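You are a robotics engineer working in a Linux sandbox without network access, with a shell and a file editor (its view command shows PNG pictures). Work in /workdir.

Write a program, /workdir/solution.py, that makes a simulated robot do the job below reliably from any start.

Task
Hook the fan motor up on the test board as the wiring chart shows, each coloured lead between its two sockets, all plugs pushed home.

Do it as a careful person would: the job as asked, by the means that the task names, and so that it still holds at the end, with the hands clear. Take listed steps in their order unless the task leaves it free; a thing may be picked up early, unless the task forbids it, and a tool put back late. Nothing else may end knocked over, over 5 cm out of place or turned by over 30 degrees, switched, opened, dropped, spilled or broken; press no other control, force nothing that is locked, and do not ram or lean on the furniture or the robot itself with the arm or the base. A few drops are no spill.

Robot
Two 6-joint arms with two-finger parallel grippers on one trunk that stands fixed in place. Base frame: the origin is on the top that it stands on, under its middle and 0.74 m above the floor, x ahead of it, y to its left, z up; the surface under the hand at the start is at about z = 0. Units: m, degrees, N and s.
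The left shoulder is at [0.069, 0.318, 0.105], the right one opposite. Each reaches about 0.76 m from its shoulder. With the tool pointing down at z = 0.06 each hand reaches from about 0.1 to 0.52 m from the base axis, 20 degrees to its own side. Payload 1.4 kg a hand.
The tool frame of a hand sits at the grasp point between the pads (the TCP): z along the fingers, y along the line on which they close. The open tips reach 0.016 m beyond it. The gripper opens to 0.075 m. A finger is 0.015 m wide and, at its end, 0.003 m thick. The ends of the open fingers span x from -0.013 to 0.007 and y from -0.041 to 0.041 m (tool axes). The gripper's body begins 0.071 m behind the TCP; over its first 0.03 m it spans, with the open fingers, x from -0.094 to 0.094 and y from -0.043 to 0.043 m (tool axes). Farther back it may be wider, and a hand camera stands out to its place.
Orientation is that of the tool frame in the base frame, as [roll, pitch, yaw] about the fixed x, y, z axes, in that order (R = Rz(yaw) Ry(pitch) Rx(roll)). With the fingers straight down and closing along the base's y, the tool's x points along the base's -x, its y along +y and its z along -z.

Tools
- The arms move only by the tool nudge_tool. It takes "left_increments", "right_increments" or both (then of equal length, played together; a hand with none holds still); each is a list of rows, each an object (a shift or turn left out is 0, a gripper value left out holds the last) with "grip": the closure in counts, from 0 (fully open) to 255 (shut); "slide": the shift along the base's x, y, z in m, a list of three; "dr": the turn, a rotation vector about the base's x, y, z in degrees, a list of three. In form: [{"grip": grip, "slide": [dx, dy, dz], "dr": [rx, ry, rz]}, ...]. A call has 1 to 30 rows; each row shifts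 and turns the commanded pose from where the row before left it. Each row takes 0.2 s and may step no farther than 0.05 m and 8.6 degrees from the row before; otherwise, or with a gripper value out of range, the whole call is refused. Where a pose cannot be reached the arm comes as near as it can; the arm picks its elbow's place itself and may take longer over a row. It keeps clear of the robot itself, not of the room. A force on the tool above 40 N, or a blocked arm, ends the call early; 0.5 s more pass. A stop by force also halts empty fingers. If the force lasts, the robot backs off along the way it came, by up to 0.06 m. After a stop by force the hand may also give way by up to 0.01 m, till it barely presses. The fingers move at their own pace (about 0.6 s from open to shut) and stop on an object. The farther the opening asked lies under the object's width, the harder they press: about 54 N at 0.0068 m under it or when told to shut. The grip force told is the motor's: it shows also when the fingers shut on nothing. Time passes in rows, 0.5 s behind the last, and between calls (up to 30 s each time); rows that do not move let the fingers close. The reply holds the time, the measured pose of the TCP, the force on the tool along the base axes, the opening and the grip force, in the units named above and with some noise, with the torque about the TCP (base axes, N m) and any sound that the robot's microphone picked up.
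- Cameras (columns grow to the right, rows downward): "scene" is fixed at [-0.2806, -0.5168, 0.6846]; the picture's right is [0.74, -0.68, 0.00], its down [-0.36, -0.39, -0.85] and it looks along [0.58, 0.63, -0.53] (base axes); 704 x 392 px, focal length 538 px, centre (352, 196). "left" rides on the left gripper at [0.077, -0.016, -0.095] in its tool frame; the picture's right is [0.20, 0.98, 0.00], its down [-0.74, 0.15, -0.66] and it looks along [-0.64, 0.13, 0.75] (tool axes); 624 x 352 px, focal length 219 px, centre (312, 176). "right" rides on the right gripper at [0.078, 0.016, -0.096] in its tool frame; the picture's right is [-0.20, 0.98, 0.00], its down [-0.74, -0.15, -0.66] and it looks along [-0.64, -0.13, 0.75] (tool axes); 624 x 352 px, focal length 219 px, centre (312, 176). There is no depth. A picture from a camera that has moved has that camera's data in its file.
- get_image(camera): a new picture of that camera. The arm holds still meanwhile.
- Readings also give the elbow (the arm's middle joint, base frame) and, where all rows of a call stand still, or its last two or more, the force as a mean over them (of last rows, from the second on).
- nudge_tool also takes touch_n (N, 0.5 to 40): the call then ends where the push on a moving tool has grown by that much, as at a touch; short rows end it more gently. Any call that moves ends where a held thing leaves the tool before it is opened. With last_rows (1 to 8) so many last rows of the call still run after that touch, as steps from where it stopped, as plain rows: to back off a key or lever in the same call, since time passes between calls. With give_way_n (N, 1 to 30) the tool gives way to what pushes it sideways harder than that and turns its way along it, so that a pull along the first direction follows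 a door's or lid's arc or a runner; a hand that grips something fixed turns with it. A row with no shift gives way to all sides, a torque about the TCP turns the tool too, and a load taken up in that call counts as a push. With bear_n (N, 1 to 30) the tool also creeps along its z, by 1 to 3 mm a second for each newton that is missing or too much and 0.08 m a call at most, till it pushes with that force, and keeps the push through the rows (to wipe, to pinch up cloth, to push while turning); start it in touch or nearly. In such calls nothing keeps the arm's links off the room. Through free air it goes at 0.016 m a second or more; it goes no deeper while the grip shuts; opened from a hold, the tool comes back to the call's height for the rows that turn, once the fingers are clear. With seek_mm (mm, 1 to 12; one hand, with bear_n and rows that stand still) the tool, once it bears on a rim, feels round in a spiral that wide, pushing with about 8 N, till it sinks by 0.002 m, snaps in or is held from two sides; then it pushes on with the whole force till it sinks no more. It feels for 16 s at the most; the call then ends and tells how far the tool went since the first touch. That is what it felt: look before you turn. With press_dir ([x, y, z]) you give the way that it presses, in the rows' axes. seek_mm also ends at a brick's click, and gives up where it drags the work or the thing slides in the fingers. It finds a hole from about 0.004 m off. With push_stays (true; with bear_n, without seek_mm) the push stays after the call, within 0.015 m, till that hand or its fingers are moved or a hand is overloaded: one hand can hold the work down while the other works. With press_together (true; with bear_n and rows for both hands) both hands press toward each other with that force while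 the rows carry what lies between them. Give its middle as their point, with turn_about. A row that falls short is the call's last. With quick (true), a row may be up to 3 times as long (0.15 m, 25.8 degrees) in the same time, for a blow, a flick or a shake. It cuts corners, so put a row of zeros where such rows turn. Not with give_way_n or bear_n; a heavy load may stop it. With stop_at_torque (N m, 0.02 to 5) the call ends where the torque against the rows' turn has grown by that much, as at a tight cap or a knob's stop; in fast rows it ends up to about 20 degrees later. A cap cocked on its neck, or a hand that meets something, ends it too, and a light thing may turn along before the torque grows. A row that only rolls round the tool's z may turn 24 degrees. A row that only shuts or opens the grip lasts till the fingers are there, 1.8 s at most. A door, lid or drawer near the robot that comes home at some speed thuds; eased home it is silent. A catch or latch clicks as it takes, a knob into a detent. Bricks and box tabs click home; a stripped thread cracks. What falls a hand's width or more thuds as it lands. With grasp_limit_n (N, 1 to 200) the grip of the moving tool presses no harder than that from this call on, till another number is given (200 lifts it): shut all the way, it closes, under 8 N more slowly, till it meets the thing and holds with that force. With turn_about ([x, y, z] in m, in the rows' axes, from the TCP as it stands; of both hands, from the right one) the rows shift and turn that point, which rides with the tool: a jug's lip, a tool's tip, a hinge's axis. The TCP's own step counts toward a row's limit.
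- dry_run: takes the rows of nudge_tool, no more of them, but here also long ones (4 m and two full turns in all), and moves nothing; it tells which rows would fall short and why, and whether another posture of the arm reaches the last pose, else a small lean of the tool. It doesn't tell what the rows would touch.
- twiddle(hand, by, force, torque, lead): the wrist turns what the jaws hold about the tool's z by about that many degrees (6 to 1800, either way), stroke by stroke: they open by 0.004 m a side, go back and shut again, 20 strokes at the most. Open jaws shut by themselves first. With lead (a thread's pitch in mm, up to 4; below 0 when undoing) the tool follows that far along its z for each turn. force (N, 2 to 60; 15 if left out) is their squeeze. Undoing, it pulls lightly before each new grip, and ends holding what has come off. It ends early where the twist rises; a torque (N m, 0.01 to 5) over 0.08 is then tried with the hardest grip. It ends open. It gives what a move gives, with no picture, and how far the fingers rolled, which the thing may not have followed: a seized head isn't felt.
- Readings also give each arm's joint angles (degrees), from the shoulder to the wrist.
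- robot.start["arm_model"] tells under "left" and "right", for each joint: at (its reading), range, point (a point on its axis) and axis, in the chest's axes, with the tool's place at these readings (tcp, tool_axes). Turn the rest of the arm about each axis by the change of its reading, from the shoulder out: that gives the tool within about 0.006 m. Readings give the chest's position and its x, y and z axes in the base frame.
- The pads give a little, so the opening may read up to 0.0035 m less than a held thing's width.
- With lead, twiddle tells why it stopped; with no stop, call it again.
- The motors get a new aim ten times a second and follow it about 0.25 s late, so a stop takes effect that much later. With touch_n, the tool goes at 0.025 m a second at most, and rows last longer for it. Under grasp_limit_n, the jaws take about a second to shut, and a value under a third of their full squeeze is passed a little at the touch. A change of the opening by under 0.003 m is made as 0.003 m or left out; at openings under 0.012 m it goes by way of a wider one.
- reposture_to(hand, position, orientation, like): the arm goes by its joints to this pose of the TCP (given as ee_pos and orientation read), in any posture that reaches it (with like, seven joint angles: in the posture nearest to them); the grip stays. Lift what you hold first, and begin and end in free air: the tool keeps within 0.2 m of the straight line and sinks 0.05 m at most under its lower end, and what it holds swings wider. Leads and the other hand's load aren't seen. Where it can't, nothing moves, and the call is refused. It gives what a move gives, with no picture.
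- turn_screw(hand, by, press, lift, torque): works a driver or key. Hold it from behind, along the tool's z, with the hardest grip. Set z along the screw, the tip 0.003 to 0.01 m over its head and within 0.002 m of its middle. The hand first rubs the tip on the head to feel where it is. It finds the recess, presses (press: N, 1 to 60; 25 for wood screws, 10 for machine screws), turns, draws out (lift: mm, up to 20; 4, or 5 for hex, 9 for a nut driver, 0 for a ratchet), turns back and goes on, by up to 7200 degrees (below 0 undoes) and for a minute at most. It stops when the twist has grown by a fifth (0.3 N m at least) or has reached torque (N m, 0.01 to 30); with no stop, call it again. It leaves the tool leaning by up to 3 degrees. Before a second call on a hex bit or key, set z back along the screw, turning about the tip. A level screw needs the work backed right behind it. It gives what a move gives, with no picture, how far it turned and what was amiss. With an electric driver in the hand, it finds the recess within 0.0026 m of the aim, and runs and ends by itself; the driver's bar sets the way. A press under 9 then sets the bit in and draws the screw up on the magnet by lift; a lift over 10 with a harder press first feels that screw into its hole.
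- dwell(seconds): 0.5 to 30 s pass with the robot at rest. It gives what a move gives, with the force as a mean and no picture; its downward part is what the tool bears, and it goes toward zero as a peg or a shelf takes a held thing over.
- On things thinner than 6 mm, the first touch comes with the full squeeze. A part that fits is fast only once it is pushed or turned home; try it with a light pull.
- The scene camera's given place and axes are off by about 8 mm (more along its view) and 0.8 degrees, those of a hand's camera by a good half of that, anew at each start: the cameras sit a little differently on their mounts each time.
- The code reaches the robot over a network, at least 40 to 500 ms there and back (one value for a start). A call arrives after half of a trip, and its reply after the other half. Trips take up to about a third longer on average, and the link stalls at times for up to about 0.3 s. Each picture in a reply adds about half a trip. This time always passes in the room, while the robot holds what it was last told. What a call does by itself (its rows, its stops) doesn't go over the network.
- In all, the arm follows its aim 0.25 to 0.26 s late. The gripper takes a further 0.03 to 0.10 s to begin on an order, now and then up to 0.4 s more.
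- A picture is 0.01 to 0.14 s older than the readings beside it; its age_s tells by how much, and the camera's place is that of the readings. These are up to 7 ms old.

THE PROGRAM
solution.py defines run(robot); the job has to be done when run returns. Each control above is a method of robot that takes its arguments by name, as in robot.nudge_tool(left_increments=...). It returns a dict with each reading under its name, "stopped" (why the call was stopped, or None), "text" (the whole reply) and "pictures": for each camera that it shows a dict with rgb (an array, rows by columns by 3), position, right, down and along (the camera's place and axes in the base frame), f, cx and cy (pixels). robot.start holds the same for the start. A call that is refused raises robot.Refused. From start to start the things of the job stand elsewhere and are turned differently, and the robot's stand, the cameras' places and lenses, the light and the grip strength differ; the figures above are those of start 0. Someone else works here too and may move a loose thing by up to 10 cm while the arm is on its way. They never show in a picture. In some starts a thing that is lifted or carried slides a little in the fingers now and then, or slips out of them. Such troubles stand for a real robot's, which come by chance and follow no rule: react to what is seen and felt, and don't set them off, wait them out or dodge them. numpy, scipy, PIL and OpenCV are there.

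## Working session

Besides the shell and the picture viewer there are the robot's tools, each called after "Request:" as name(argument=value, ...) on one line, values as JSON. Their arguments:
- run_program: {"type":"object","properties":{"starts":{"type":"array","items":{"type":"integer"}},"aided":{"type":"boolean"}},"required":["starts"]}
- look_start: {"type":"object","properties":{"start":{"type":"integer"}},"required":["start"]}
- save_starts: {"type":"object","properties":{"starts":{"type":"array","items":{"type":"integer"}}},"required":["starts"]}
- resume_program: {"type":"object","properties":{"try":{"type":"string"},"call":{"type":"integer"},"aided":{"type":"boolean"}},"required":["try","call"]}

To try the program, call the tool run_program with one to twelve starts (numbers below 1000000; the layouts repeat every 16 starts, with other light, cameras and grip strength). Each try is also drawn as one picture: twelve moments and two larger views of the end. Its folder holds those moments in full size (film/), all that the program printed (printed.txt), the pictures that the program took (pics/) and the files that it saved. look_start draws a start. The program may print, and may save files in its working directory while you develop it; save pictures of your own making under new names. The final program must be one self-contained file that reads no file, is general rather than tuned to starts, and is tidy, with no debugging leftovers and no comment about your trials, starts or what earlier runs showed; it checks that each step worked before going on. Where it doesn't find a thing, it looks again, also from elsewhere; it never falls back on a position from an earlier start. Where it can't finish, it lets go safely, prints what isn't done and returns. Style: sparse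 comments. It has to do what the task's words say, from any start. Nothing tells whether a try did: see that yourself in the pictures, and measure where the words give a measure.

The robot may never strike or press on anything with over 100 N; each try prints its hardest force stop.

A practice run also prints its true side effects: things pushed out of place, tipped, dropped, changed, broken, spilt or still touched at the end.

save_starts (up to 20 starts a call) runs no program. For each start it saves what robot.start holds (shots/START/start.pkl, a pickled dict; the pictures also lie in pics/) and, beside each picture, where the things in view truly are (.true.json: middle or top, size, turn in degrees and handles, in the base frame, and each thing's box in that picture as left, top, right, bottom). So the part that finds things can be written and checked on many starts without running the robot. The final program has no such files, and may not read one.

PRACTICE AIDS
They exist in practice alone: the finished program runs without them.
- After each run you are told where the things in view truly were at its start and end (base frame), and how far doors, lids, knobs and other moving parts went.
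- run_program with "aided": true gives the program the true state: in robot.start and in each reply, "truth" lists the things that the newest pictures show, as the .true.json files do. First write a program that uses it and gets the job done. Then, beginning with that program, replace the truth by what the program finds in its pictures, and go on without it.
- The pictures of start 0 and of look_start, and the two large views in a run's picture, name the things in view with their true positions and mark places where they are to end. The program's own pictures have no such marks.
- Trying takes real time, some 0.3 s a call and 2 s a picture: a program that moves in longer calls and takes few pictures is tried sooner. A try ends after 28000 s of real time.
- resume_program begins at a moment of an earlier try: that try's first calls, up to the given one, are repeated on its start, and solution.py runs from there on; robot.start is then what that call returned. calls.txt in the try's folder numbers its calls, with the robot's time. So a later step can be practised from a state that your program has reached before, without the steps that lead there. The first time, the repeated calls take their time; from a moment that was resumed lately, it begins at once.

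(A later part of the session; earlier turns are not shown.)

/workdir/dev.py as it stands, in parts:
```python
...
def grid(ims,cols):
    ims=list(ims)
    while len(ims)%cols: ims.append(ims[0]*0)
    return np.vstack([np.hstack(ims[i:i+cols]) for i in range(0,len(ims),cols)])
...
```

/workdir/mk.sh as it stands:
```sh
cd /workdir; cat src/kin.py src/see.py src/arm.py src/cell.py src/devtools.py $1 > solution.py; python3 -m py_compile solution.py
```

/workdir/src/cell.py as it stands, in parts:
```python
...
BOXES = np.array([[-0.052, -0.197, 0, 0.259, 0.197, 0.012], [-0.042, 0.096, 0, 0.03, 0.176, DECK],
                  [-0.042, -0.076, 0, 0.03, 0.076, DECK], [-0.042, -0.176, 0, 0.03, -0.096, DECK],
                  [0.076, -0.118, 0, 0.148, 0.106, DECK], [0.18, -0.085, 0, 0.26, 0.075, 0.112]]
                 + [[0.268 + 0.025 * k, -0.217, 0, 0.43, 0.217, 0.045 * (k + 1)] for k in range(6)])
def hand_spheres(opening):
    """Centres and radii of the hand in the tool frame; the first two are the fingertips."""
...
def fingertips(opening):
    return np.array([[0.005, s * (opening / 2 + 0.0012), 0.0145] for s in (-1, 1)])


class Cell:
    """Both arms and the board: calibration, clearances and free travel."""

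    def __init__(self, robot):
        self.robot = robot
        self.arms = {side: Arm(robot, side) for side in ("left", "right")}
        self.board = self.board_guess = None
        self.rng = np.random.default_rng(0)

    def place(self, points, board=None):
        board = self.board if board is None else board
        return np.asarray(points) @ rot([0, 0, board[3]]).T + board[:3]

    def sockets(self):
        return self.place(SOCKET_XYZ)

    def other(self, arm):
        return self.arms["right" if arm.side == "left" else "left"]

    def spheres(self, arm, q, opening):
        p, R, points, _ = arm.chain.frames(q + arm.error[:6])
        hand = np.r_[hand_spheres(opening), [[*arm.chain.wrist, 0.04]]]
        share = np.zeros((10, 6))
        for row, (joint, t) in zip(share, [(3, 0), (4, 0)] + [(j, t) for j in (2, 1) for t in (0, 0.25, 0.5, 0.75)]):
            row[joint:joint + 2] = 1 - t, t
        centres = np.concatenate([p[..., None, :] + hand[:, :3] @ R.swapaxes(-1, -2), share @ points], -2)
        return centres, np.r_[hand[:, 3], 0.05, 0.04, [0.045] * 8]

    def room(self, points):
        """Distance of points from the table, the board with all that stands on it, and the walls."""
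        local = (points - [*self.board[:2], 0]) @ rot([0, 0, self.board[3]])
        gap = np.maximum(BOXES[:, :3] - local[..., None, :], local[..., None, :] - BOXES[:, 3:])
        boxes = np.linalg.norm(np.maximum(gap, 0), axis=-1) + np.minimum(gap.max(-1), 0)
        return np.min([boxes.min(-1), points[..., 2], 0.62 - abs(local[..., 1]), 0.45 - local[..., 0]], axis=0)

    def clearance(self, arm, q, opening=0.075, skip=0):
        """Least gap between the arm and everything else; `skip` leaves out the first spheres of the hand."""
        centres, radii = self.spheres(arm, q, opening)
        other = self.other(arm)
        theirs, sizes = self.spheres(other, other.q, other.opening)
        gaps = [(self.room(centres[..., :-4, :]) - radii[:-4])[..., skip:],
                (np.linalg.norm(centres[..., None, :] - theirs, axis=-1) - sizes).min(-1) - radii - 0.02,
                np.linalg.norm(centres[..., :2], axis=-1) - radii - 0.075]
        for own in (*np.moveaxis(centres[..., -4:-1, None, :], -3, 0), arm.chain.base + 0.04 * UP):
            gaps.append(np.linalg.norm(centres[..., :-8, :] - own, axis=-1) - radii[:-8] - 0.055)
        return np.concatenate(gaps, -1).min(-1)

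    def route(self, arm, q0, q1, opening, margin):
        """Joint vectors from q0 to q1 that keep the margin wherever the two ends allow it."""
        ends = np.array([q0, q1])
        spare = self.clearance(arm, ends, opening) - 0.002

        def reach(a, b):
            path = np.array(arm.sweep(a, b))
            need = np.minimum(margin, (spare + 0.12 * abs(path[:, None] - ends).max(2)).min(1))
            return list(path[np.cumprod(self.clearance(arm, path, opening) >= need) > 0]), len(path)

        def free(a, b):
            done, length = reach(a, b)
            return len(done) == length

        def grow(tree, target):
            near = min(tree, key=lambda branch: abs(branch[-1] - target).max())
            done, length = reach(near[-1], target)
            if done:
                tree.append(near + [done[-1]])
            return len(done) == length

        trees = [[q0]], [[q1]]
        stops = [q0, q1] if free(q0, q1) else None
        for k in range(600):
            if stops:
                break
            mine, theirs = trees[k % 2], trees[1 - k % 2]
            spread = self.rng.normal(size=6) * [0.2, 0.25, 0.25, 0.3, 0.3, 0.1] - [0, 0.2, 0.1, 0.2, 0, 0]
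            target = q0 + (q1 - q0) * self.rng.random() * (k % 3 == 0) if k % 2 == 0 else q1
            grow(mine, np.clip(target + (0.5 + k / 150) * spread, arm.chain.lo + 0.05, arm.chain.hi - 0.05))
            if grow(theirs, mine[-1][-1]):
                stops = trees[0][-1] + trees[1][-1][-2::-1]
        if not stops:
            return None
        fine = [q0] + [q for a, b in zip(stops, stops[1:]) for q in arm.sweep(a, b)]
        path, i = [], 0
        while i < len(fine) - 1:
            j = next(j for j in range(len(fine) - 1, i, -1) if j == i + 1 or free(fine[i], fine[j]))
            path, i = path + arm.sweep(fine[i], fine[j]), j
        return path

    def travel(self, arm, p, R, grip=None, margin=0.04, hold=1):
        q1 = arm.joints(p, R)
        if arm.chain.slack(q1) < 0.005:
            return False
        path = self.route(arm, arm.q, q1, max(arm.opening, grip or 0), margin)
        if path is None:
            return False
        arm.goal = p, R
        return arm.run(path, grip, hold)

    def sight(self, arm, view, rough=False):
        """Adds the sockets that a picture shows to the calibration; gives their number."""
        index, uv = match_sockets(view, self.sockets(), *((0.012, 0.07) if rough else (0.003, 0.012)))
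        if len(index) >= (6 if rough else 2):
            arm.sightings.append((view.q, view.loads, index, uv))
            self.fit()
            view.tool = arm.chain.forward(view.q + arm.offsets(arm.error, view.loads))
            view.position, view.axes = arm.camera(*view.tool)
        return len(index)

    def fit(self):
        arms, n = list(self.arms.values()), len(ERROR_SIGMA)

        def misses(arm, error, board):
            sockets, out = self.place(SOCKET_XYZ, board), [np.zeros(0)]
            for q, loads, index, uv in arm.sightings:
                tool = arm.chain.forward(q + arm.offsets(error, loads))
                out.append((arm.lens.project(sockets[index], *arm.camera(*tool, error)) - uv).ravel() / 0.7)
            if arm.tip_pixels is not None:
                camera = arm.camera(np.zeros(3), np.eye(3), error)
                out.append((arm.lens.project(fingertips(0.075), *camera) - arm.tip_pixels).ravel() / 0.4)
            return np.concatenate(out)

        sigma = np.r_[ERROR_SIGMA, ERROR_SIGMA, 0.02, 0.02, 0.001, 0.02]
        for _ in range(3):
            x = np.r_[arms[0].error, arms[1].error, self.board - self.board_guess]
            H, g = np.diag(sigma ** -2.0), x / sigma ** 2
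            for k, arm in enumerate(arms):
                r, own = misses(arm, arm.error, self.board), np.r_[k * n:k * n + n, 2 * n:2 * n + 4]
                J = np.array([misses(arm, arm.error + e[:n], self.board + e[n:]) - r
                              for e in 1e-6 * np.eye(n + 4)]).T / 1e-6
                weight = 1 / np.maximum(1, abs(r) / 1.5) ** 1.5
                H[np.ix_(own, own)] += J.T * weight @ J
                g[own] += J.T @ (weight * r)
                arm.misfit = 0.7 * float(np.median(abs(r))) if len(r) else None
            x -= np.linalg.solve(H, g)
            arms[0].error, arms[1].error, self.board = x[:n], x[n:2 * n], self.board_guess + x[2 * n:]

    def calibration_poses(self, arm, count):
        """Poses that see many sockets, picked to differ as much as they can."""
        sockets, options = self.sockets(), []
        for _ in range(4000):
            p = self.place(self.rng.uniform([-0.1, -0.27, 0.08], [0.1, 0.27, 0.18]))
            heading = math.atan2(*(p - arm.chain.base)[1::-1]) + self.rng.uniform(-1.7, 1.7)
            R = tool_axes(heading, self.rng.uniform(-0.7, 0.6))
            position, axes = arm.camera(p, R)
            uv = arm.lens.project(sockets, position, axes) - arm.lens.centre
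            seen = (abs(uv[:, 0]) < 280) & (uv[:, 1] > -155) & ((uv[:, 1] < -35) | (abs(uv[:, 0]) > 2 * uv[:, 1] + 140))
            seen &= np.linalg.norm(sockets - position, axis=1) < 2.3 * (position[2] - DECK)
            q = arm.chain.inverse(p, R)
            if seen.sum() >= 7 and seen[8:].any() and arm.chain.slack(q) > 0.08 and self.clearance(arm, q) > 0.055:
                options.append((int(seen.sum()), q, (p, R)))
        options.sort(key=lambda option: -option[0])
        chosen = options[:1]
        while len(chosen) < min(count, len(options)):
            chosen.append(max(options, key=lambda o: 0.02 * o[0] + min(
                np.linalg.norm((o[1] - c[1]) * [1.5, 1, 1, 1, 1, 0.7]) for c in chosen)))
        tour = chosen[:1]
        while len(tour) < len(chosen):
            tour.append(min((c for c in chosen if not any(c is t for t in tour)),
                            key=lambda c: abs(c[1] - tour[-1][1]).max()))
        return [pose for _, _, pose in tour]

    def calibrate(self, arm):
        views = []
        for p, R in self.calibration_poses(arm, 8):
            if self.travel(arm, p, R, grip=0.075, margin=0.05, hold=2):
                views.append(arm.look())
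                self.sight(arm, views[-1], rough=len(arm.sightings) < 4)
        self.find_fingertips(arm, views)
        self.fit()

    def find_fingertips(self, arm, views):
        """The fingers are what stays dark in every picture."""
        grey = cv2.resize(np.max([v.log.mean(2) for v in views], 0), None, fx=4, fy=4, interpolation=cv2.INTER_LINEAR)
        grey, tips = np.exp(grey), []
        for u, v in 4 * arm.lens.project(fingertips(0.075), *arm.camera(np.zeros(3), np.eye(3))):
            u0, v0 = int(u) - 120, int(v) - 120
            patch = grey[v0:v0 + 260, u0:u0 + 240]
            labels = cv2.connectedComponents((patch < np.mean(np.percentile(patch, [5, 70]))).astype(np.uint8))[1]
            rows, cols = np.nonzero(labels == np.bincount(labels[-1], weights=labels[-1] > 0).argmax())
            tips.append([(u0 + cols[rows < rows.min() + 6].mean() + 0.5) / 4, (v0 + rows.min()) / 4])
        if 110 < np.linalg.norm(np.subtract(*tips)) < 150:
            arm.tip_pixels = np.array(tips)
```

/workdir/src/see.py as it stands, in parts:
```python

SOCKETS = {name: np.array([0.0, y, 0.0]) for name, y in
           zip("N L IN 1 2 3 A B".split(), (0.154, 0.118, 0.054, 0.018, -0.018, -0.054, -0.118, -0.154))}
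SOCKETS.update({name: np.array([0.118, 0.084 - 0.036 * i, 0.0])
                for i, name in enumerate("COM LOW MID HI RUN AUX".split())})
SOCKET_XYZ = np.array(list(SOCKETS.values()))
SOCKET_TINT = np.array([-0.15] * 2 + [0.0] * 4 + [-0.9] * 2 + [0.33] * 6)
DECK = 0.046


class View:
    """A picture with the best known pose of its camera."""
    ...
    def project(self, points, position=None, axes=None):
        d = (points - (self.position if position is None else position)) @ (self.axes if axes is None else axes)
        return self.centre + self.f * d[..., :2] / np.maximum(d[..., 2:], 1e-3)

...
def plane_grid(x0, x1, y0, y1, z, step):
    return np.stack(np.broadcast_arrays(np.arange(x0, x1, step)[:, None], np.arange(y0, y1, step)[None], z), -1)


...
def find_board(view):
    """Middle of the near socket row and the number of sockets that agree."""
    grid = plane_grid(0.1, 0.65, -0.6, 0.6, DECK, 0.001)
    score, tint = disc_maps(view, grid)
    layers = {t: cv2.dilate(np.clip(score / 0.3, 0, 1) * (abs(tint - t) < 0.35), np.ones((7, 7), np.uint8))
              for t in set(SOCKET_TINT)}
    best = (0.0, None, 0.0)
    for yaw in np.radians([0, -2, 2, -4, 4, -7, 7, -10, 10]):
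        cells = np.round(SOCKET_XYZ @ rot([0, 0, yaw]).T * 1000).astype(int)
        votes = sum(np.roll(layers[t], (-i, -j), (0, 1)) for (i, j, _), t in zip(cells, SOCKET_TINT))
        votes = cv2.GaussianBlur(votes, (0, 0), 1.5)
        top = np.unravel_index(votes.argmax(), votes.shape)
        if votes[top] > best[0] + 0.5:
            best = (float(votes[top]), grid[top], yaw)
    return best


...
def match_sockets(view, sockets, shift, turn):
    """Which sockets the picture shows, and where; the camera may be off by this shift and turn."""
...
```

Request:
resume_program(try="013_start8", call=110)

```text
start 8: the program ran to its end; ended at 204 s after 40 calls; force stops 0; side effects: hook brown a is still touched; hook brown lead is still touched; picture: runs/019_start8/film.png
truly, at the start (base frame, m): brown patch lead middle [0.34, 0.397, 0.003]; brown banana plug middle [0.315, 0.284, 0.007], turned -8.0 degrees; brown banana plug middle [0.352, 0.282, 0.007], turned -176.0 degrees; blue patch lead middle [0.184, -0.321, 0.003]; blue banana plug middle [0.174, -0.206, 0.007], turned -178.0 degrees; blue banana plug middle [0.212, -0.209, 0.007], turned -6.0 degrees; white patch lead middle [0.502, 0.38, 0.003]; white banana plug middle [0.495, 0.265, 0.007], turned 1.0 degrees; white banana plug middle [0.533, 0.268, 0.007], turned -166.0 degrees; yellow patch lead middle [0.467, -0.339, 0.003]; yellow banana plug middle [0.509, -0.231, 0.007], turned 153.0 degrees; yellow banana plug middle [0.542, -0.25, 0.007], turned -32.0 degrees; red patch lead middle [0.192, 0.284, 0.003]; red banana plug middle [0.151, 0.176, 0.007], turned -12.0 degrees; red banana plug middle [0.188, 0.168, 0.007], turned 170.0 degrees; black patch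 lead middle [0.428, 0.429, 0.003]
truly, at the end (base frame, m): brown patch lead middle [0.378, 0.135, 0.078]; brown banana plug middle [0.303, 0.143, 0.089], turned -15.0 degrees; brown banana plug middle [0.356, 0.247, 0.009], turned -5.0 degrees; blue banana plug middle [0.174, -0.206, 0.007], turned -178.0 degrees; white patch lead middle [0.502, 0.38, 0.003]; white banana plug middle [0.533, 0.268, 0.007], turned -166.0 degrees; yellow patch lead middle [0.467, -0.339, 0.003]; yellow banana plug middle [0.509, -0.231, 0.007], turned 153.0 degrees; yellow banana plug middle [0.542, -0.25, 0.007], turned -32.0 degrees; red patch lead middle [0.192, 0.284, 0.003]; red banana plug middle [0.151, 0.176, 0.007], turned -12.0 degrees; red banana plug middle [0.188, 0.168, 0.007], turned 170.0 degrees; black patch lead middle [0.428, 0.429, 0.003]; black banana plug middle [0.401, 0.316, 0.007], turned -4.0 degrees; black banana plug middle [0.439, 0.314, 0.007], turned -176.0 degrees; purple patch lead middle [0.397, -0.387, 0.004]
```

```bash
cd /workdir; cat $(ls -d runs/* | tail -1)/say.txt
```

```text
CASE 0 5 18
   land [1.  6.6 0. ] [-0.3 -0.7  5.8] 
   out [-2.6  5.5 18.4] [-1.6  2.2 -3.5] 
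CASE 0 1.5 18
   land [-0.7 -0.1 -1.5] [ 0.7 -1.1  3.5] 
   wig0.005 [-0.3  0.2 -5.2] [ 1.3 -1.8  1.8] 
   out [-3.9  2.5 16.1] [-0.2  0.2 -2.5] 
CASE 1.5 0 18
   land [-0.4 -0.3 -2.4] [0.8 0.5 3. ] 
   wig0.005 [ 0.4  0.6 -5. ] [ 1.5 -1.8  2. ] 
   out [-1.   0.9 16. ] [-2.8  1.7 -4.2] 
CASE -1.5 0 18
   land [-1.6 -0.2 -0.4] [-0.3 -0.6  2.1] 
   wig0.005 [ 0.1  0.3 -5.2] [1.5 0.1 1.3] 
   out [-3.4  2.5 15.9] [ 0.  -0.9 -3.4] 
CASE 0 -1.5 18
   land [-0.3 -1.6 -0.7] [ 0.3 -0.6  6.5] 
   wig0.005 [ 0.  -0.1 -5.4] [ 1.7 -1.1  2.8] 
   out [-2.1  1.4 15.7] [-1.1  0.5 -4.5] 
CASE 1.5 1.5 18
   land [ 1.7  2.4 -0.2] [-1.9 -0.4  5.1] 
   wig0.005 [ 0.3  0.1 -5.2] [ 2.9 -1.7  1.6] 
   out [-1.9  1.5 16.1] [ 0.1 -0.5 -3.4] 
CASE -1.3 -1.3 18
   land [-1.  -1.5 -1.6] [-0.4  0.5  5.7] 
   wig0.005 [-0.3 -0.3 -5.1] [ 2.4 -0.5  1.9] 
   out [-3.   2.2 15.2] [ 0.2  0.1 -2.1] 
CASE 0 0 24
   land [-0.6 -1.4 -1.7] [0.5 0.2 2.6] 
   wig0.005 [ 0.3  0.4 -5.3] [ 0.3 -0.7  2.6] 
   push [ 0.5  0.1 -6. ] [ 0.1 -2.1 12.6] 
   out [-1.8  1.3 17.3] [-0.3  0.7 -2.8] 
CASE 0 0 12
   land [-0.3  0.2 -2.2] [0.5 0.1 2.5] 
   wig0.005 [-0.5 -0.2 -5.3] [ 0.9 -0.1  2.3] 
   push [-1.4 -1.  -9.3] [ 3.2 -2.6  9.3] 
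   out [-4.2  1.  16.4] [-0.8 -0.4 -4.4] 
CASE 0 0 29
   land [ 1.1  0.9 -0.8] [-0.3  0.7  3.9] 
   wig0.005 [ 0.9  0.5 -4.3] [ 0.3 -0.2  3.6] 
   push [ 0.9  0.2 -4.7] [-1.1 -0.2 14.1] 
   out [-2.2  2.4 17.5] [ 0.5  1.3 -3.6] 
CASE 0 0 7
   land [-1.3  0.1 -0.8] [ 0.9 -0.2  2.4] 
   wig0.005 [ 0.1  0.4 -4.9] [-0.2 -1.4  0.5] 
   push [-0.1  0.3 -5.7] [ 2.4 -2.3 12.4] 
   out [ 2.  -0.9 16.6] [ 0.6 -1.4 -2.6] 
```

```bash
cd /workdir
mkdir -p old && cp -r src old/src_v1
cat > src/kin.py <<'E'
import math
import numpy as np
import cv2
from scipy.optimize import least_squares
from scipy.spatial.transform import Rotation

UP = np.array([0.0, 0.0, 1.0])


def norm(v):
    return np.linalg.norm(v, axis=-1)


def unit(v):
    return v / (norm(v)[..., None] + 1e-12)


def vector(*parts):
    return np.stack(np.broadcast_arrays(*parts), -1).astype(float)


def level(angle):
    return vector(np.cos(angle), np.sin(angle), 0)


def bearing(v):
    return np.arctan2(v[..., 1], v[..., 0])


def wrap(a):
    return (a + math.pi) % (2 * math.pi) - math.pi


def rot(vec):
    return Rotation.from_rotvec(vec).as_matrix()


def rotvec(R):
    return Rotation.from_matrix(R).as_rotvec()


def tool_axes(heading, lean, tilt=0.0):
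    """Tool frame whose camera looks toward `heading`; a lean lowers the camera, a tilt lowers one finger."""
    return Rotation.from_euler("ZXY", vector(heading, tilt, -lean)).as_matrix() * [-1, 1, -1]


class Chain:
    """Kinematics of one arm, from the robot's own arm model. Poses and joint vectors may come in stacks."""

    def __init__(self, model, chest):
        self.used = [i for i, axis in enumerate(model["axis"]) if np.linalg.norm(axis) > 0.5]
        self.axis = unit(np.array(model["axis"])[self.used])
        self.point = np.array([model["point"][i] for i in self.used]) + chest
        self.at = np.radians([model["at"][i] for i in self.used])
        self.lo, self.hi = np.radians([model["range"][i] for i in self.used]).T
        self.tcp = np.array(model["tcp"]) + chest
        self.axes = Rotation.from_matrix(np.array(model["tool_axes"]).T).as_matrix()
        self.base = self.point[0] * [1, 1, 0]
        z = self.axes[:, 2]
        along = np.linalg.lstsq(np.c_[z, -self.axis[4]], self.point[4] - self.point[5], rcond=None)[0][0]
        wrist = self.point[5] + along * z
        self.wrist = (wrist - self.tcp) @ self.axes
        self.shoulder = norm((self.point[1] - self.base)[:2]), self.point[1][2]
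        self.links = norm(np.diff([*self.point[1:4], wrist], axis=0))
        self.zero = self._angles(self.tcp, self.axes)
        self.sign = np.sign(wrap(self._angles(*self.forward(self.at + 0.01 * np.eye(6))) - self.zero).diagonal())

    def frames(self, q):
        """Tool pose, and a point on each joint's axis with that axis."""
        angle = (q - self.at)[..., None, None]
        cross = np.cross(np.eye(3), self.axis[:, None])
        steps = np.eye(3) + np.sin(angle) * cross + (1 - np.cos(angle)) * (cross @ cross)
        R, p = np.eye(3), np.broadcast_to(self.point[0], (*steps.shape[:-3], 3))
        points, axes = [], []
        for i, link in enumerate(np.diff(self.point, axis=0, append=[self.tcp])):
            R = R @ steps[..., i, :, :]
            points.append(p)
            axes.append(R @ self.axis[i])
            p = p + R @ link
        return p, R @ self.axes, np.stack(points, -2), np.stack(axes, -2)

    def forward(self, q):
        return self.frames(q)[:2]

    def _angles(self, p, R):
        w = p + R @ self.wrist - self.base
        turn, z = bearing(w), R[..., 2]
        pitch = np.arctan2((z * level(turn)).sum(-1), -z[..., 2])
        swing = np.arcsin(np.clip((z * level(turn + math.pi / 2)).sum(-1), -1, 1))
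        a, b, c = self.links
        r = norm(w[..., :2]) - c * np.sin(pitch) - self.shoulder[0]
        h = w[..., 2] + c * np.cos(pitch) - self.shoulder[1]
        d = np.hypot(r, h)
        d = np.where((d > abs(a - b) + 1e-3) & (d < a + b - 1e-4), d, np.nan)
        upper = np.arctan2(h, r) + np.arccos((a * a + d * d - b * b) / (2 * a * d))
        elbow = np.arccos((a * a + b * b - d * d) / (2 * a * b))
        hinge = np.cos(pitch)[..., None] * level(turn) + np.sin(pitch)[..., None] * UP
        roll = np.arctan2((R[..., 1] * hinge).sum(-1), -(R[..., 0] * hinge).sum(-1))
        return vector(turn, upper, elbow, pitch - upper - elbow, swing, roll)

    def inverse(self, p, R):
        middle = (self.lo + self.hi) / 2
        return middle + wrap(self.at + self.sign * (self._angles(p, R) - self.zero) - middle)

    def slack(self, q):
        """Distance to the nearest joint limit, in radians; negative where out of reach."""
        return np.nan_to_num(np.minimum(q - self.lo, self.hi - q).min(-1), nan=-1.0)
E
cat > src/arm.py <<'E'


# Calibration terms of an arm: joint offsets, camera shift and turn on its mount, sag and play, shift of its base.
ERROR_SIGMA = np.array([0.015] * 3 + [0.045] * 3 + [0.006] * 3 + [0.008] * 3 + [0.006] * 2 + [0.003] * 3 + [0.004] * 3)
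JOINT_LAG = np.radians([0.19, 0.55, 0.55, 0.38, 0.29, 0.3])
JOINT_STEP = np.radians([5, 5, 5, 7, 7, 8])
OPEN = 0.075


class Setback(Exception):
    """A step did not work; the job may try again."""


class Arm:
    """One arm: turns readings into true poses, and true targets into rows for the robot."""

    def __init__(self, robot, side):
        self.robot, self.side = robot, side
        self.chain = Chain(robot.start["arm_model"][side], np.array(robot.start["chest position"]))
        self.error, self.sightings, self.tip_pixels = np.zeros(len(ERROR_SIGMA)), [], None
        self.play, self.way, self.trim = 0.0, np.zeros(6), np.zeros(6)
        self.note(robot.start)
        self.aim, self.want = self.read, self.q
        self.lens = View(robot.start["pictures"][side])
        p, R = self.read
        self.mount = (self.lens.position - p) @ R, R.T @ self.lens.axes

    def note(self, reply):
        self.read = (np.array(reply[self.side + "_ee_pos"]),
                     Rotation.from_euler("xyz", reply[self.side + "_orientation"], degrees=True).as_matrix())
        self.q = self.chain.inverse(*self.read)
        if np.isnan(self.q).any():
            self.q = np.radians(reply[self.side + "_joint angles"])[self.chain.used]
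        self.opening = reply[self.side + "_opening"]
        self.force = np.array(reply[self.side + "_ft_force"])

    def loads(self, q):
        p, R, points, axes = self.chain.frames(q)
        lever = (p + R @ [-0.04, 0, -0.1])[..., None, :] - points[..., 3:5, :]
        torque = (np.cross(lever, -10 * UP) * axes[..., 3:5, :]).sum(-1)
        return np.concatenate([torque, np.tanh(torque / 0.1), np.full_like(torque[..., :1], self.play)], -1)

    @staticmethod
    def offsets(error, loads):
        extra = error[12:17] * loads
        return error[:6] + vector(extra[..., 4], 0, 0, extra[..., 0] + extra[..., 2], extra[..., 1] + extra[..., 3], 0)

    def pose(self, q=None, loads=None, error=None):
        """True pose of the tool at these joint readings."""
        q, error = self.q if q is None else q, self.error if error is None else error
        p, R = self.chain.forward(q + self.offsets(error, self.loads(q) if loads is None else loads))
        return p + error[17:], R

    def joints(self, p, R):
        q = self.chain.inverse(p - self.error[17:], R)
        return q - self.offsets(self.error, self.loads(q))

    def camera(self, p, R, error=None):
        error = self.error if error is None else error
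        return p + R @ (self.mount[0] + error[6:9]), R @ rot(error[9:12]) @ self.mount[1]

    def look(self):
        """A new picture, placed by the calibration."""
        view = View(self.robot.get_image(camera=self.side)["pictures"][self.side])
        R = view.axes @ self.mount[1].T
        q = self.chain.inverse(view.position - R @ self.mount[0], R)
        self.q = self.q if np.isnan(q).any() else q
        view.q, view.loads, view.tool, view.opening = self.q, self.loads(self.q), self.pose(), self.opening
        view.position, view.axes = self.camera(*view.tool)
        return view

    def run(self, path, grip=None, hold=0, free=True, **options):
        """Plays joint vectors, a row each, ahead of the joints' friction; in free air it also learns their offsets."""
        rows = []
        for q in path:
            step = q - self.want
            self.way = np.clip(self.way + step / 0.002, -1, 1) if free else self.way
            self.play = float(np.clip(self.play + step[0] / 0.006, -1, 1))
            command = np.clip(q + self.trim + self.way * JOINT_LAG, self.chain.lo + 0.004, self.chain.hi - 0.004)
            p, R = self.chain.forward(command)
            shift, turn = p - self.aim[0], rotvec(R @ self.aim[1].T)
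            n = math.ceil(max(norm(shift) / 0.049, norm(turn) / 0.148, 1e-3))
            rows += [{"slide": (shift / n).tolist(), "dr": np.degrees(turn / n).tolist()} for _ in range(n)]
            self.aim, self.want = (p, R), q
        rows += [{"slide": [0.0, 0.0, 0.0]} for _ in range(hold)]
        if grip is not None:
            rows = [dict(row, grip=int(np.clip(round(255 * (1 - grip / OPEN)), 0, 255))) for row in rows]
        self.heard = ""
        for i in range(0, len(rows), 30):
            reply = self.robot.nudge_tool(**{self.side + "_increments": rows[i:i + 30]}, **options)
            self.note(reply)
            self.heard += "".join(line for line in reply["text"].splitlines() if line.startswith("heard"))
            if reply["stopped"] or "out of reach" in reply["text"]:
                self.aim, self.want, self.trim, self.way = self.read, self.q, np.zeros(6), np.zeros(6)
                raise Setback(f"the {self.side} arm stopped: {reply['stopped'] or 'out of reach'}")
        if free and len(path):
            self.trim += 0.6 * np.clip(self.want - self.q, -0.012, 0.012)

    def line(self, p, R, step=0.025, start=None):
        """Joint vectors along the straight way to this pose."""
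        p0, R0 = self.pose(self.want if start is None else start)
        turn = rotvec(R @ R0.T)
        n = math.ceil(max(norm(p - p0) / step, norm(turn) / 0.13, 1e-3))
        t = np.arange(1, n + 1)[:, None] / n
        path = self.joints(p0 + t * (p - p0), rot(t * turn) @ R0)
        if self.chain.slack(path).min() < 0.005:
            raise Setback(f"the {self.side} arm cannot go straight there")
        return list(path)


def sweep(q0, q1):
    n = math.ceil(max((abs(q1 - q0) / JOINT_STEP).max(), 1e-3))
    return [q0 + (q1 - q0) * k / n for k in range(1, n + 1)]
E
python3 - <<'E'
s=open('/workdir/src/cell.py').read()
head=s[:s.index("class Cell:")]
body='''class Cell:
    """Both arms and the board: calibration, clearances and free travel."""

    def __init__(self, robot):
        self.robot = robot
        self.arms = [Arm(robot, side) for side in ("left", "right")]
        self.board = self.board_guess = None
        self.ceiling = 0.0
        self.rng = np.random.default_rng(0)

    def place(self, points, board=None):
        """From the board's frame, whose origin is on the table under the middle of the near socket row."""
        x, y, yaw = self.board if board is None else board
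        return np.asarray(points) @ rot([0, 0, yaw]).T + [x, y, 0]

    def local(self, points):
        return (points - [*self.board[:2], 0]) @ rot([0, 0, self.board[2]])

    def other(self, arm):
        return self.arms[arm is self.arms[0]]

    def spheres(self, arm, q, opening):
        p, R, points, _ = arm.chain.frames(q + arm.error[:6])
        hand = np.r_[hand_spheres(opening), [[*arm.chain.wrist, 0.04]]]
        share = np.zeros((10, 6))
        for row, (joint, t) in zip(share, [(3, 0), (4, 0)] + [(j, t) for j in (2, 1) for t in (0, 0.25, 0.5, 0.75)]):
            row[joint:joint + 2] = 1 - t, t
        centres = np.concatenate([p[..., None, :] + hand[:, :3] @ R.swapaxes(-1, -2), share @ points], -2)
        return centres + arm.error[17:], np.r_[hand[:, 3], 0.05, 0.04, [0.045] * 8]

    def room(self, points, ceiling=0.0):
        """Distance from the table, the walls and the board, whose wiring reaches up to `ceiling`."""
        local = self.local(points)
        boxes = np.r_[BOXES, [[-0.03, -0.17, 0, 0.15, 0.17, ceiling]]]
        gap = np.maximum(boxes[:, :3] - local[..., None, :], local[..., None, :] - boxes[:, 3:])
        apart = norm(np.maximum(gap, 0)) + np.minimum(gap.max(-1), 0)
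        return np.min([apart.min(-1), points[..., 2], 0.62 - abs(local[..., 1]), 0.45 - local[..., 0]], axis=0)

    def clearance(self, arm, q, opening=OPEN, skip=0, ceiling=None, alone=False):
        """Least gap between the arm and everything else; `skip` leaves out the first spheres of the hand."""
        centres, radii = self.spheres(arm, q, opening)
        gaps = [(self.room(centres[..., :-4, :], self.ceiling if ceiling is None else ceiling) - radii[:-4])[..., skip:],
                norm(centres[..., :2]) - radii - 0.075]
        for own in (*np.moveaxis(centres[..., -4:-1, None, :], -3, 0), *(a.chain.base + 0.04 * UP for a in self.arms)):
            gaps.append(norm(centres[..., :-8, :] - own) - radii[:-8] - 0.055)
        if not alone:
            other = self.other(arm)
            theirs, sizes = self.spheres(other, other.q, other.opening)
            gaps.append((norm(centres[..., None, :] - theirs) - sizes).min(-1) - radii - 0.02)
        return np.concatenate(gaps, -1).min(-1)

    def route(self, arm, q0, q1, opening, margin):
        """Joint vectors from q0 to q1 that keep the margin wherever the two ends allow it."""
        ends = np.array([q0, q1])
        spare = self.clearance(arm, ends, opening) - 0.002

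        def reach(a, b):
            path = np.array(sweep(a, b))
            need = np.minimum(margin, (spare + 0.12 * abs(path[:, None] - ends).max(2)).min(1))
            done = path[np.cumprod(self.clearance(arm, path, opening) >= need) > 0]
            return done, len(done) == len(path)

        def grow(tree, target):
            branch = min(tree, key=lambda nodes: abs(nodes[-1] - target).max())
            done, there = reach(branch[-1], target)
            if len(done):
                tree.append(branch + [done[-1]])
            return there

        trees = [[q0]], [[q1]]
        for k in range(500):
            mine, theirs = trees[k % 2], trees[1 - k % 2]
            if k:
                spread = self.rng.normal(size=6) * [0.2, 0.25, 0.25, 0.3, 0.3, 0.1] - [0, 0.2, 0.1, 0.2, 0, 0]
                target = (ends[k % 2] if k % 3 else ends.mean(0)) + (0.5 + k / 150) * spread
                grow(mine, np.clip(target, arm.chain.lo + 0.05, arm.chain.hi - 0.05))
            if grow(theirs, mine[-1][-1]):
                break
        else:
            raise Setback(f"no free way for the {arm.side} arm")
        stops = trees[0][-1] + trees[1][-1][-2::-1]
        stops = [q0] + [q for a, b in zip(stops, stops[1:]) for q in sweep(a, b)]
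        path, i = [], 0
        while i < len(stops) - 1:
            j = next(j for j in range(len(stops) - 1, i, -1) if j == i + 1 or reach(stops[i], stops[j])[1])
            path, i = path + sweep(stops[i], stops[j]), j
        return path

    def park(self, arm):
        """Folds an arm away, as far from the board as the room allows."""
        heading = np.radians(np.arange(-100, 101, 10))
        p = arm.chain.base + 0.24 * level(heading) + 0.2 * UP
        q = arm.joints(p, tool_axes(heading, 0.5))
        best = q[np.argmax(norm(p - self.place([0.05, 0, 0])) - 9 * (self.clearance(arm, q, alone=True) < 0.06))]
        if abs(best - arm.q).max() > 0.1:
            arm.run(self.route(arm, arm.want, best, arm.opening, 0.04))

    def way_to(self, arm, q, opening, margin=0.035, start=None):
        """A free way to q; the other arm makes room first if it has to."""
        start = arm.want if start is None else start
        ahead = np.array(sweep(start, q))
        if (self.clearance(arm, ahead, opening) < np.minimum(0.06, self.clearance(arm, ahead, opening, alone=True))).any():
            self.park(self.other(arm))
        return self.route(arm, start, q, opening, margin)

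    def sight(self, arm, view, rough=False):
        """Adds the sockets that a picture shows to the calibration."""
        index, uv = match_sockets(view, self.place(SOCKET_XYZ), *((0.012, 0.07) if rough else (0.003, 0.012)))
        if len(index) >= (6 if rough else 2):
            arm.sightings.append((view.q, view.loads, index, uv))
            self.fit()

    def fit(self):
        n = len(ERROR_SIGMA)

        def misses(arm, error, board):
            sockets, out = self.place(SOCKET_XYZ, board), [np.zeros(0)]
            if arm.sightings:
                q, loads, indices, pixels = zip(*arm.sightings)
                cameras = arm.camera(*arm.pose(np.array(q), np.array(loads), error), error)
                out += [(arm.lens.project(sockets[index], *camera) - uv).ravel() / 0.7
                        for index, uv, *camera in zip(indices, pixels, *cameras)]
            if arm.tip_pixels is not None:
                camera = arm.camera(np.zeros(3), np.eye(3), error)
                out.append((arm.lens.project(fingertips(OPEN), *camera) - arm.tip_pixels).ravel() / 0.4)
            return np.concatenate(out)

        sigma = np.r_[ERROR_SIGMA, ERROR_SIGMA, 0.02, 0.02, 0.02]
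        for _ in range(3):
            x = np.r_[self.arms[0].error, self.arms[1].error, self.board - self.board_guess]
            H, g = np.diag(sigma ** -2.0), x / sigma ** 2
            for k, arm in enumerate(self.arms):
                r, own = misses(arm, arm.error, self.board), np.r_[k * n:k * n + n, 2 * n:2 * n + 3]
                J = np.array([misses(arm, arm.error + e[:n], self.board + e[n:]) - r
                              for e in 1e-6 * np.eye(n + 3)]).T / 1e-6
                weight = 1 / np.maximum(1, abs(r) / 1.5) ** 1.5
                H[np.ix_(own, own)] += J.T * weight @ J
                g[own] += J.T @ (weight * r)
                arm.misfit = 0.7 * float(np.median(abs(r))) if len(r) else math.inf
            x -= np.linalg.solve(H, g)
            self.arms[0].error, self.arms[1].error, self.board = x[:n], x[n:2 * n], self.board_guess + x[2 * n:]

    def outlooks(self, arm, low, high, targets, slant, margin=0.05):
        """Random free postures with the tool in a box of the board's frame, and the targets that each one sees."""
        count = 5000
        p = self.place(self.rng.uniform(low, high, (count, 3)))
        R = tool_axes(bearing(p - arm.chain.base) + self.rng.uniform(-1.9, 1.9, count),
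                      self.rng.uniform(-0.75, 0.6, count), self.rng.uniform(-0.5, 0.5, count))
        q = arm.joints(p, R)
        keep = np.flatnonzero(arm.chain.slack(q) > 0.08)[:1200]
        keep = keep[self.clearance(arm, q[keep], alone=True) > margin]
        position, axes = arm.camera(p[keep], R[keep])
        u, v = np.moveaxis(arm.lens.project(targets, position[:, None], axes) - arm.lens.centre, -1, 0)
        rays = targets - position[:, None]
        seen = (abs(u) < 280) & (abs(v) < 155) & ((v < -40) | (abs(u) > 100 + np.minimum(v + 40, 80)))
        return q[keep], seen & (norm(rays) < -rays[..., 2] / math.cos(slant)), norm(rays)

    def calibrate(self, arm):
        """Looks at the sockets from postures that differ as much as they can."""
        q, seen, _ = self.outlooks(arm, [-0.1, -0.27, 0.08], [0.1, 0.27, 0.18], self.place(SOCKET_XYZ), 1.1, 0.055)
        good = (seen.sum(1) >= 7) & seen[:, 8:].any(1)
        if good.sum() < 8:
            return
        q, worth = q[good], 0.02 * seen[good].sum(1)
        chosen, views = [worth.argmax()], []
        while len(chosen) < 8:
            chosen.append((worth + norm((q[:, None] - q[chosen]) * [1.5, 1, 1, 1, 1, 0.7]).min(1)).argmax())
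        while chosen:
            k = min(chosen, key=lambda k: abs(q[k] - arm.q).max()) if views else chosen[0]
            chosen.remove(k)
            arm.run(self.way_to(arm, q[k], OPEN, 0.05), OPEN, hold=1)
            views.append(arm.look())
            self.sight(arm, views[-1], rough=len(arm.sightings) < 4)
        self.find_fingertips(arm, views)
        self.fit()

'''
tail=s[s.index("    def find_fingertips"):].replace('0.075','OPEN')
open('/workdir/src/cell.py','w').write(head+body+tail)
s=open('/workdir/src/see.py').read()
s=s.replace("np.array([0.0, y, 0.0])","np.array([0.0, y, DECK])").replace("0.084 - 0.036 * i, 0.0])","0.084 - 0.036 * i, DECK])").replace("DECK = 0.046\n","").replace("SOCKETS = {","DECK = 0.046\nSOCKETS = {",1)
s=s.replace('''            best = (float(votes[top]), grid[top], yaw)
    return best''','''            best = (float(votes[top]), np.r_[grid[top][:2], yaw])
    return best''').replace("best = (0.0, None, 0.0)","best = (0.0, None)").replace('"""Middle of the near socket row and the number of sockets that agree."""','"""The number of sockets that agree, and x, y and yaw of the middle of the near row."""')
open('/workdir/src/see.py','w').write(s)
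E
cat > src/devtools.py <<'E'

import pickle, os, time
np.set_printoptions(precision=4, suppress=True, linewidth=200)
def TR(az,lean,tilt=0): return tool_axes(math.radians(az),math.radians(lean),math.radians(tilt))
class Rec:
    def __init__(s,robot): s.r=robot; s.start=robot.start; s.Refused=robot.Refused; s.log=[('start',None,robot.start)]; s.last=robot.start
    def __getattr__(s,name):
        if name.startswith('__'): raise AttributeError(name)
        def f(**kw):
            out=getattr(s.r,name)(**kw); s.log.append((name,kw,out))
            if 'left_ee_pos' in out: s.last=out
            return out
        return f
LINES=[]; VIEWS={}
def say(*a): LINES.append(' '.join(str(x) for x in a))
_look=Arm.look
def look(self):
    v=_look(self)
    if hasattr(self.robot,'log'):
        v.call=len(self.robot.log)-1; VIEWS[v.call]={k:x for k,x in v.__dict__.items() if k not in('rgb','log')}; VIEWS[v.call]['side']=self.side
    return v
Arm.look=look
def rep(arm,tag=''):
    p,R=arm.pose(); g,G=arm.pose(arm.want); out=arm.robot.last
    extra=[l for l in out['text'].split('\n') if not any(l.startswith(k) for k in ('time_s','left_','right_','chest','left joints allow','right joints allow'))]
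    say(f"#{len(arm.robot.log)-1} {out['time_s']} {arm.side[0]} {tag} p{np.round(p*1000,1)} e{np.round((p-g)*1000,1)} r{np.round(np.degrees(rotvec(R@G.T)),1)} F{arm.force} op {arm.opening} gf {out[arm.side+'_grip_force']}",extra or '')
def finish(rec):
    pickle.dump(rec.log,open('log.pkl','wb')); pickle.dump(VIEWS,open('views.pkl','wb')); open('say.txt','w').write('\n'.join(LINES)+'\n')
class _P(pickle.Pickler):
    def persistent_id(s,o):
        if isinstance(o,Rec) or type(o).__name__ in('Fake','Sim'): return 'robot'
        if isinstance(o,type) and globals().get(o.__name__) is o and o.__module__ not in ('builtins',) and not o.__module__.startswith(('scipy','numpy')): return o.__name__
def checkpoint(cell,name):
    with open(name+'.pkl','wb') as f: _P(f).dump(cell)
    say('CHECKPOINT',name,'call',len(cell.robot.log)-1)
def restore(robot,f):
    class U(pickle.Unpickler):
        def persistent_load(s,k): return robot if k=='robot' else globals()[k]
    return U(open(f,'rb')).load()
E
cat > exp/s1.py <<'E'
def run(robot):
    rec=Rec(robot)
    try:
        cell=Cell(rec); n,B=find_board(View(robot.start['pictures']['scene'])); cell.board=cell.board_guess=B; say('board',n,B)
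        for arm in cell.arms:
            t=time.process_time(); cell.calibrate(arm); rep(arm,'cal'); say(len(arm.sightings),getattr(arm,'misfit',None),arm.tip_pixels is not None,np.round(arm.error*1000,1),cell.board,'trim',np.degrees(arm.trim),'cpu',time.process_time()-t)
        checkpoint(cell,'c1')
        g=plane_grid(-0.24,0.34,-0.36,0.37,0.0065,0.03).reshape(-1,3); T=cell.place(g); T=T[(cell.room(T+0.0*UP)>0.005)&(T[:,0]>0.08)&(T[:,0]<0.62)&(abs(g[:,1])>0.13)]
        left=np.ones(len(T),bool); O=[cell.outlooks(a,[-0.2,-0.45,0.1],[0.25,0.45,0.22],T,0.85) for a in cell.arms]
        for k in range(8):
            opts=[(( seen[:,left].sum(1)-3*abs(q-a.q).max(1)),a,q,seen) for a,(q,seen,_) in zip(cell.arms,O) if len(a.sightings)>3]
            s,a,q,seen=max(opts,key=lambda o:o[0].max()); i=s.argmax()
            if seen[i][left].sum()<4: break
            a.run(cell.way_to(a,q[i],OPEN),hold=1); rep(a,'survey'); a.look(); left&=~seen[i]; say('left',left.sum(),len(T))
        checkpoint(cell,'c2')
    finally:
        finish(rec)
E
cat > sim.py <<'E'
# kinematic stand-in for the robot (dev only)
import copy
class Sim:
    Refused=type('Refused',(Exception,),{})
    def __init__(s,start):
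        s.start=pickle.load(open(f'/workdir/shots/{start}/start.pkl','rb')); s.t=0; s.n=0
        s.pose={k:(np.array(s.start[k+'_ee_pos']),Rotation.from_euler('xyz',s.start[k+'_orientation'],degrees=True).as_matrix()) for k in('left','right')}
        s.pose0=dict(s.pose); s.op={'left':.075,'right':.075}; s.trace=[]
    def nudge_tool(s,**kw):
        for k in s.pose:
            rows=kw.get(k+'_increments',[]); assert len(rows)<=30
            for r in rows:
                p,R=s.pose[k]; assert np.linalg.norm(r.get('slide',[0]))<=.05 and np.linalg.norm(r.get('dr',[0]))<=8.6
                s.pose[k]=p+r.get('slide',0),rot(np.radians(r.get('dr',[0,0,0])))@R; s.t+=.2; s.trace.append((k,*s.pose[k]))
                if 'grip' in r: s.op[k]=max(.012,.075*(1-r['grip']/255))
        s.t+=.8; s.n+=1; out={k:v for k,v in s.start.items() if k not in('pictures','arm_model')}; out['time_s']=round(s.t,1); out['text']=''; out['stopped']=None
        for k,(p,R) in s.pose.items(): out[k+'_ee_pos']=p; out[k+'_orientation']=Rotation.from_matrix(R).as_euler('xyz',degrees=True); out[k+'_opening']=s.op[k]
        return out
    def get_image(s,camera):
        s.t+=.3; pic=dict(s.start['pictures'][camera])
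        if camera!='scene':
            (p0,R0),(p,R)=s.pose0[camera],s.pose[camera]; M=R@R0.T
            pic['position']=p+M@(np.array(pic['position'])-p0)
            for k in('right','down','along'): pic[k]=M@np.array(pic[k])
        return {'pictures':{camera:pic}}
E
sh mk.sh exp/s1.py; cat > tmp/t2.py <<'E'
import sys,os; exec(open('/workdir/solution.py').read()); exec(open('/workdir/sim.py').read()); os.chdir('/workdir/tmp')
def fakesight(self,arm,view,rough=False): arm.sightings.append(0)
Cell.sight=fakesight; Cell.fit=lambda s:None; Cell.find_fingertips=lambda *a:None; finish=lambda r:None
for k in range(16):
    LINES.clear(); s=Sim(k); t=time.time()
    try: run(s)
    except Exception as e: print('EXC',repr(e))
    print(k,round(s.t),s.n,round(time.time()-t,1),[l.split()[0] for l in LINES if 'cpu' in l],[l.split()[2]+':'+m.split()[1] for l,m in zip(LINES,LINES[1:]) if 'survey' in l])
E
python3 tmp/t2.py
```

```text
0 86 25 0.7 ['8', '8'] ['r:161', 'l:91', 'l:60', 'r:31', 'r:17', 'l:7', 'l:1']
1 85 24 0.7 ['8', '8'] ['r:134', 'l:58', 'r:38', 'l:19', 'l:9', 'r:2']
2 97 25 0.7 ['8', '8'] ['r:153', 'l:80', 'l:55', 'r:32', 'l:14', 'r:2']
3 92 25 0.6 ['8', '8'] ['l:156', 'r:86', 'l:57', 'r:29', 'r:16', 'r:9', 'l:2']
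4 100 26 0.7 ['8', '8'] ['l:149', 'r:73', 'l:45', 'r:20', 'r:11', 'l:5', 'r:0']
5 104 27 1.2 ['8', '8'] ['l:131', 'l:54', 'l:31', 'l:14', 'l:10', 'r:3']
6 86 23 0.7 ['8', '8'] ['l:156', 'r:89', 'r:60', 'l:32', 'r:12', 'l:4']
7 111 27 0.7 ['8', '8'] ['l:155', 'r:71', 'r:45', 'r:24', 'l:15', 'r:6', 'r:2']
8 96 24 0.7 ['8', '8'] ['l:140', 'l:67', 'r:35', 'l:13', 'l:4']
9 99 27 0.7 ['8', '8'] ['l:126', 'r:57', 'r:40', 'l:23', 'r:15', 'l:7', 'r:2']
10 88 24 0.7 ['8', '8'] ['r:145', 'l:59', 'r:33', 'l:9', 'l:4']
11 98 25 0.7 ['8', '8'] ['r:150', 'l:69', 'l:33', 'r:15', 'r:2']
12 112 28 1.2 ['8', '8'] ['l:154', 'l:77', 'r:40', 'l:16', 'l:10', 'r:5', 'l:1']
13 98 24 1.3 ['8', '8'] ['l:150', 'l:75', 'r:38', 'l:16', 'l:7']
14 92 24 0.7 ['8', '8'] ['r:151', 'l:68', 'l:43', 'r:21', 'r:10', 'l:2']
15 101 25 1.2 ['8', '8'] ['l:159', 'l:97', 'l:61', 'r:28', 'l:13', 'r:2']
```

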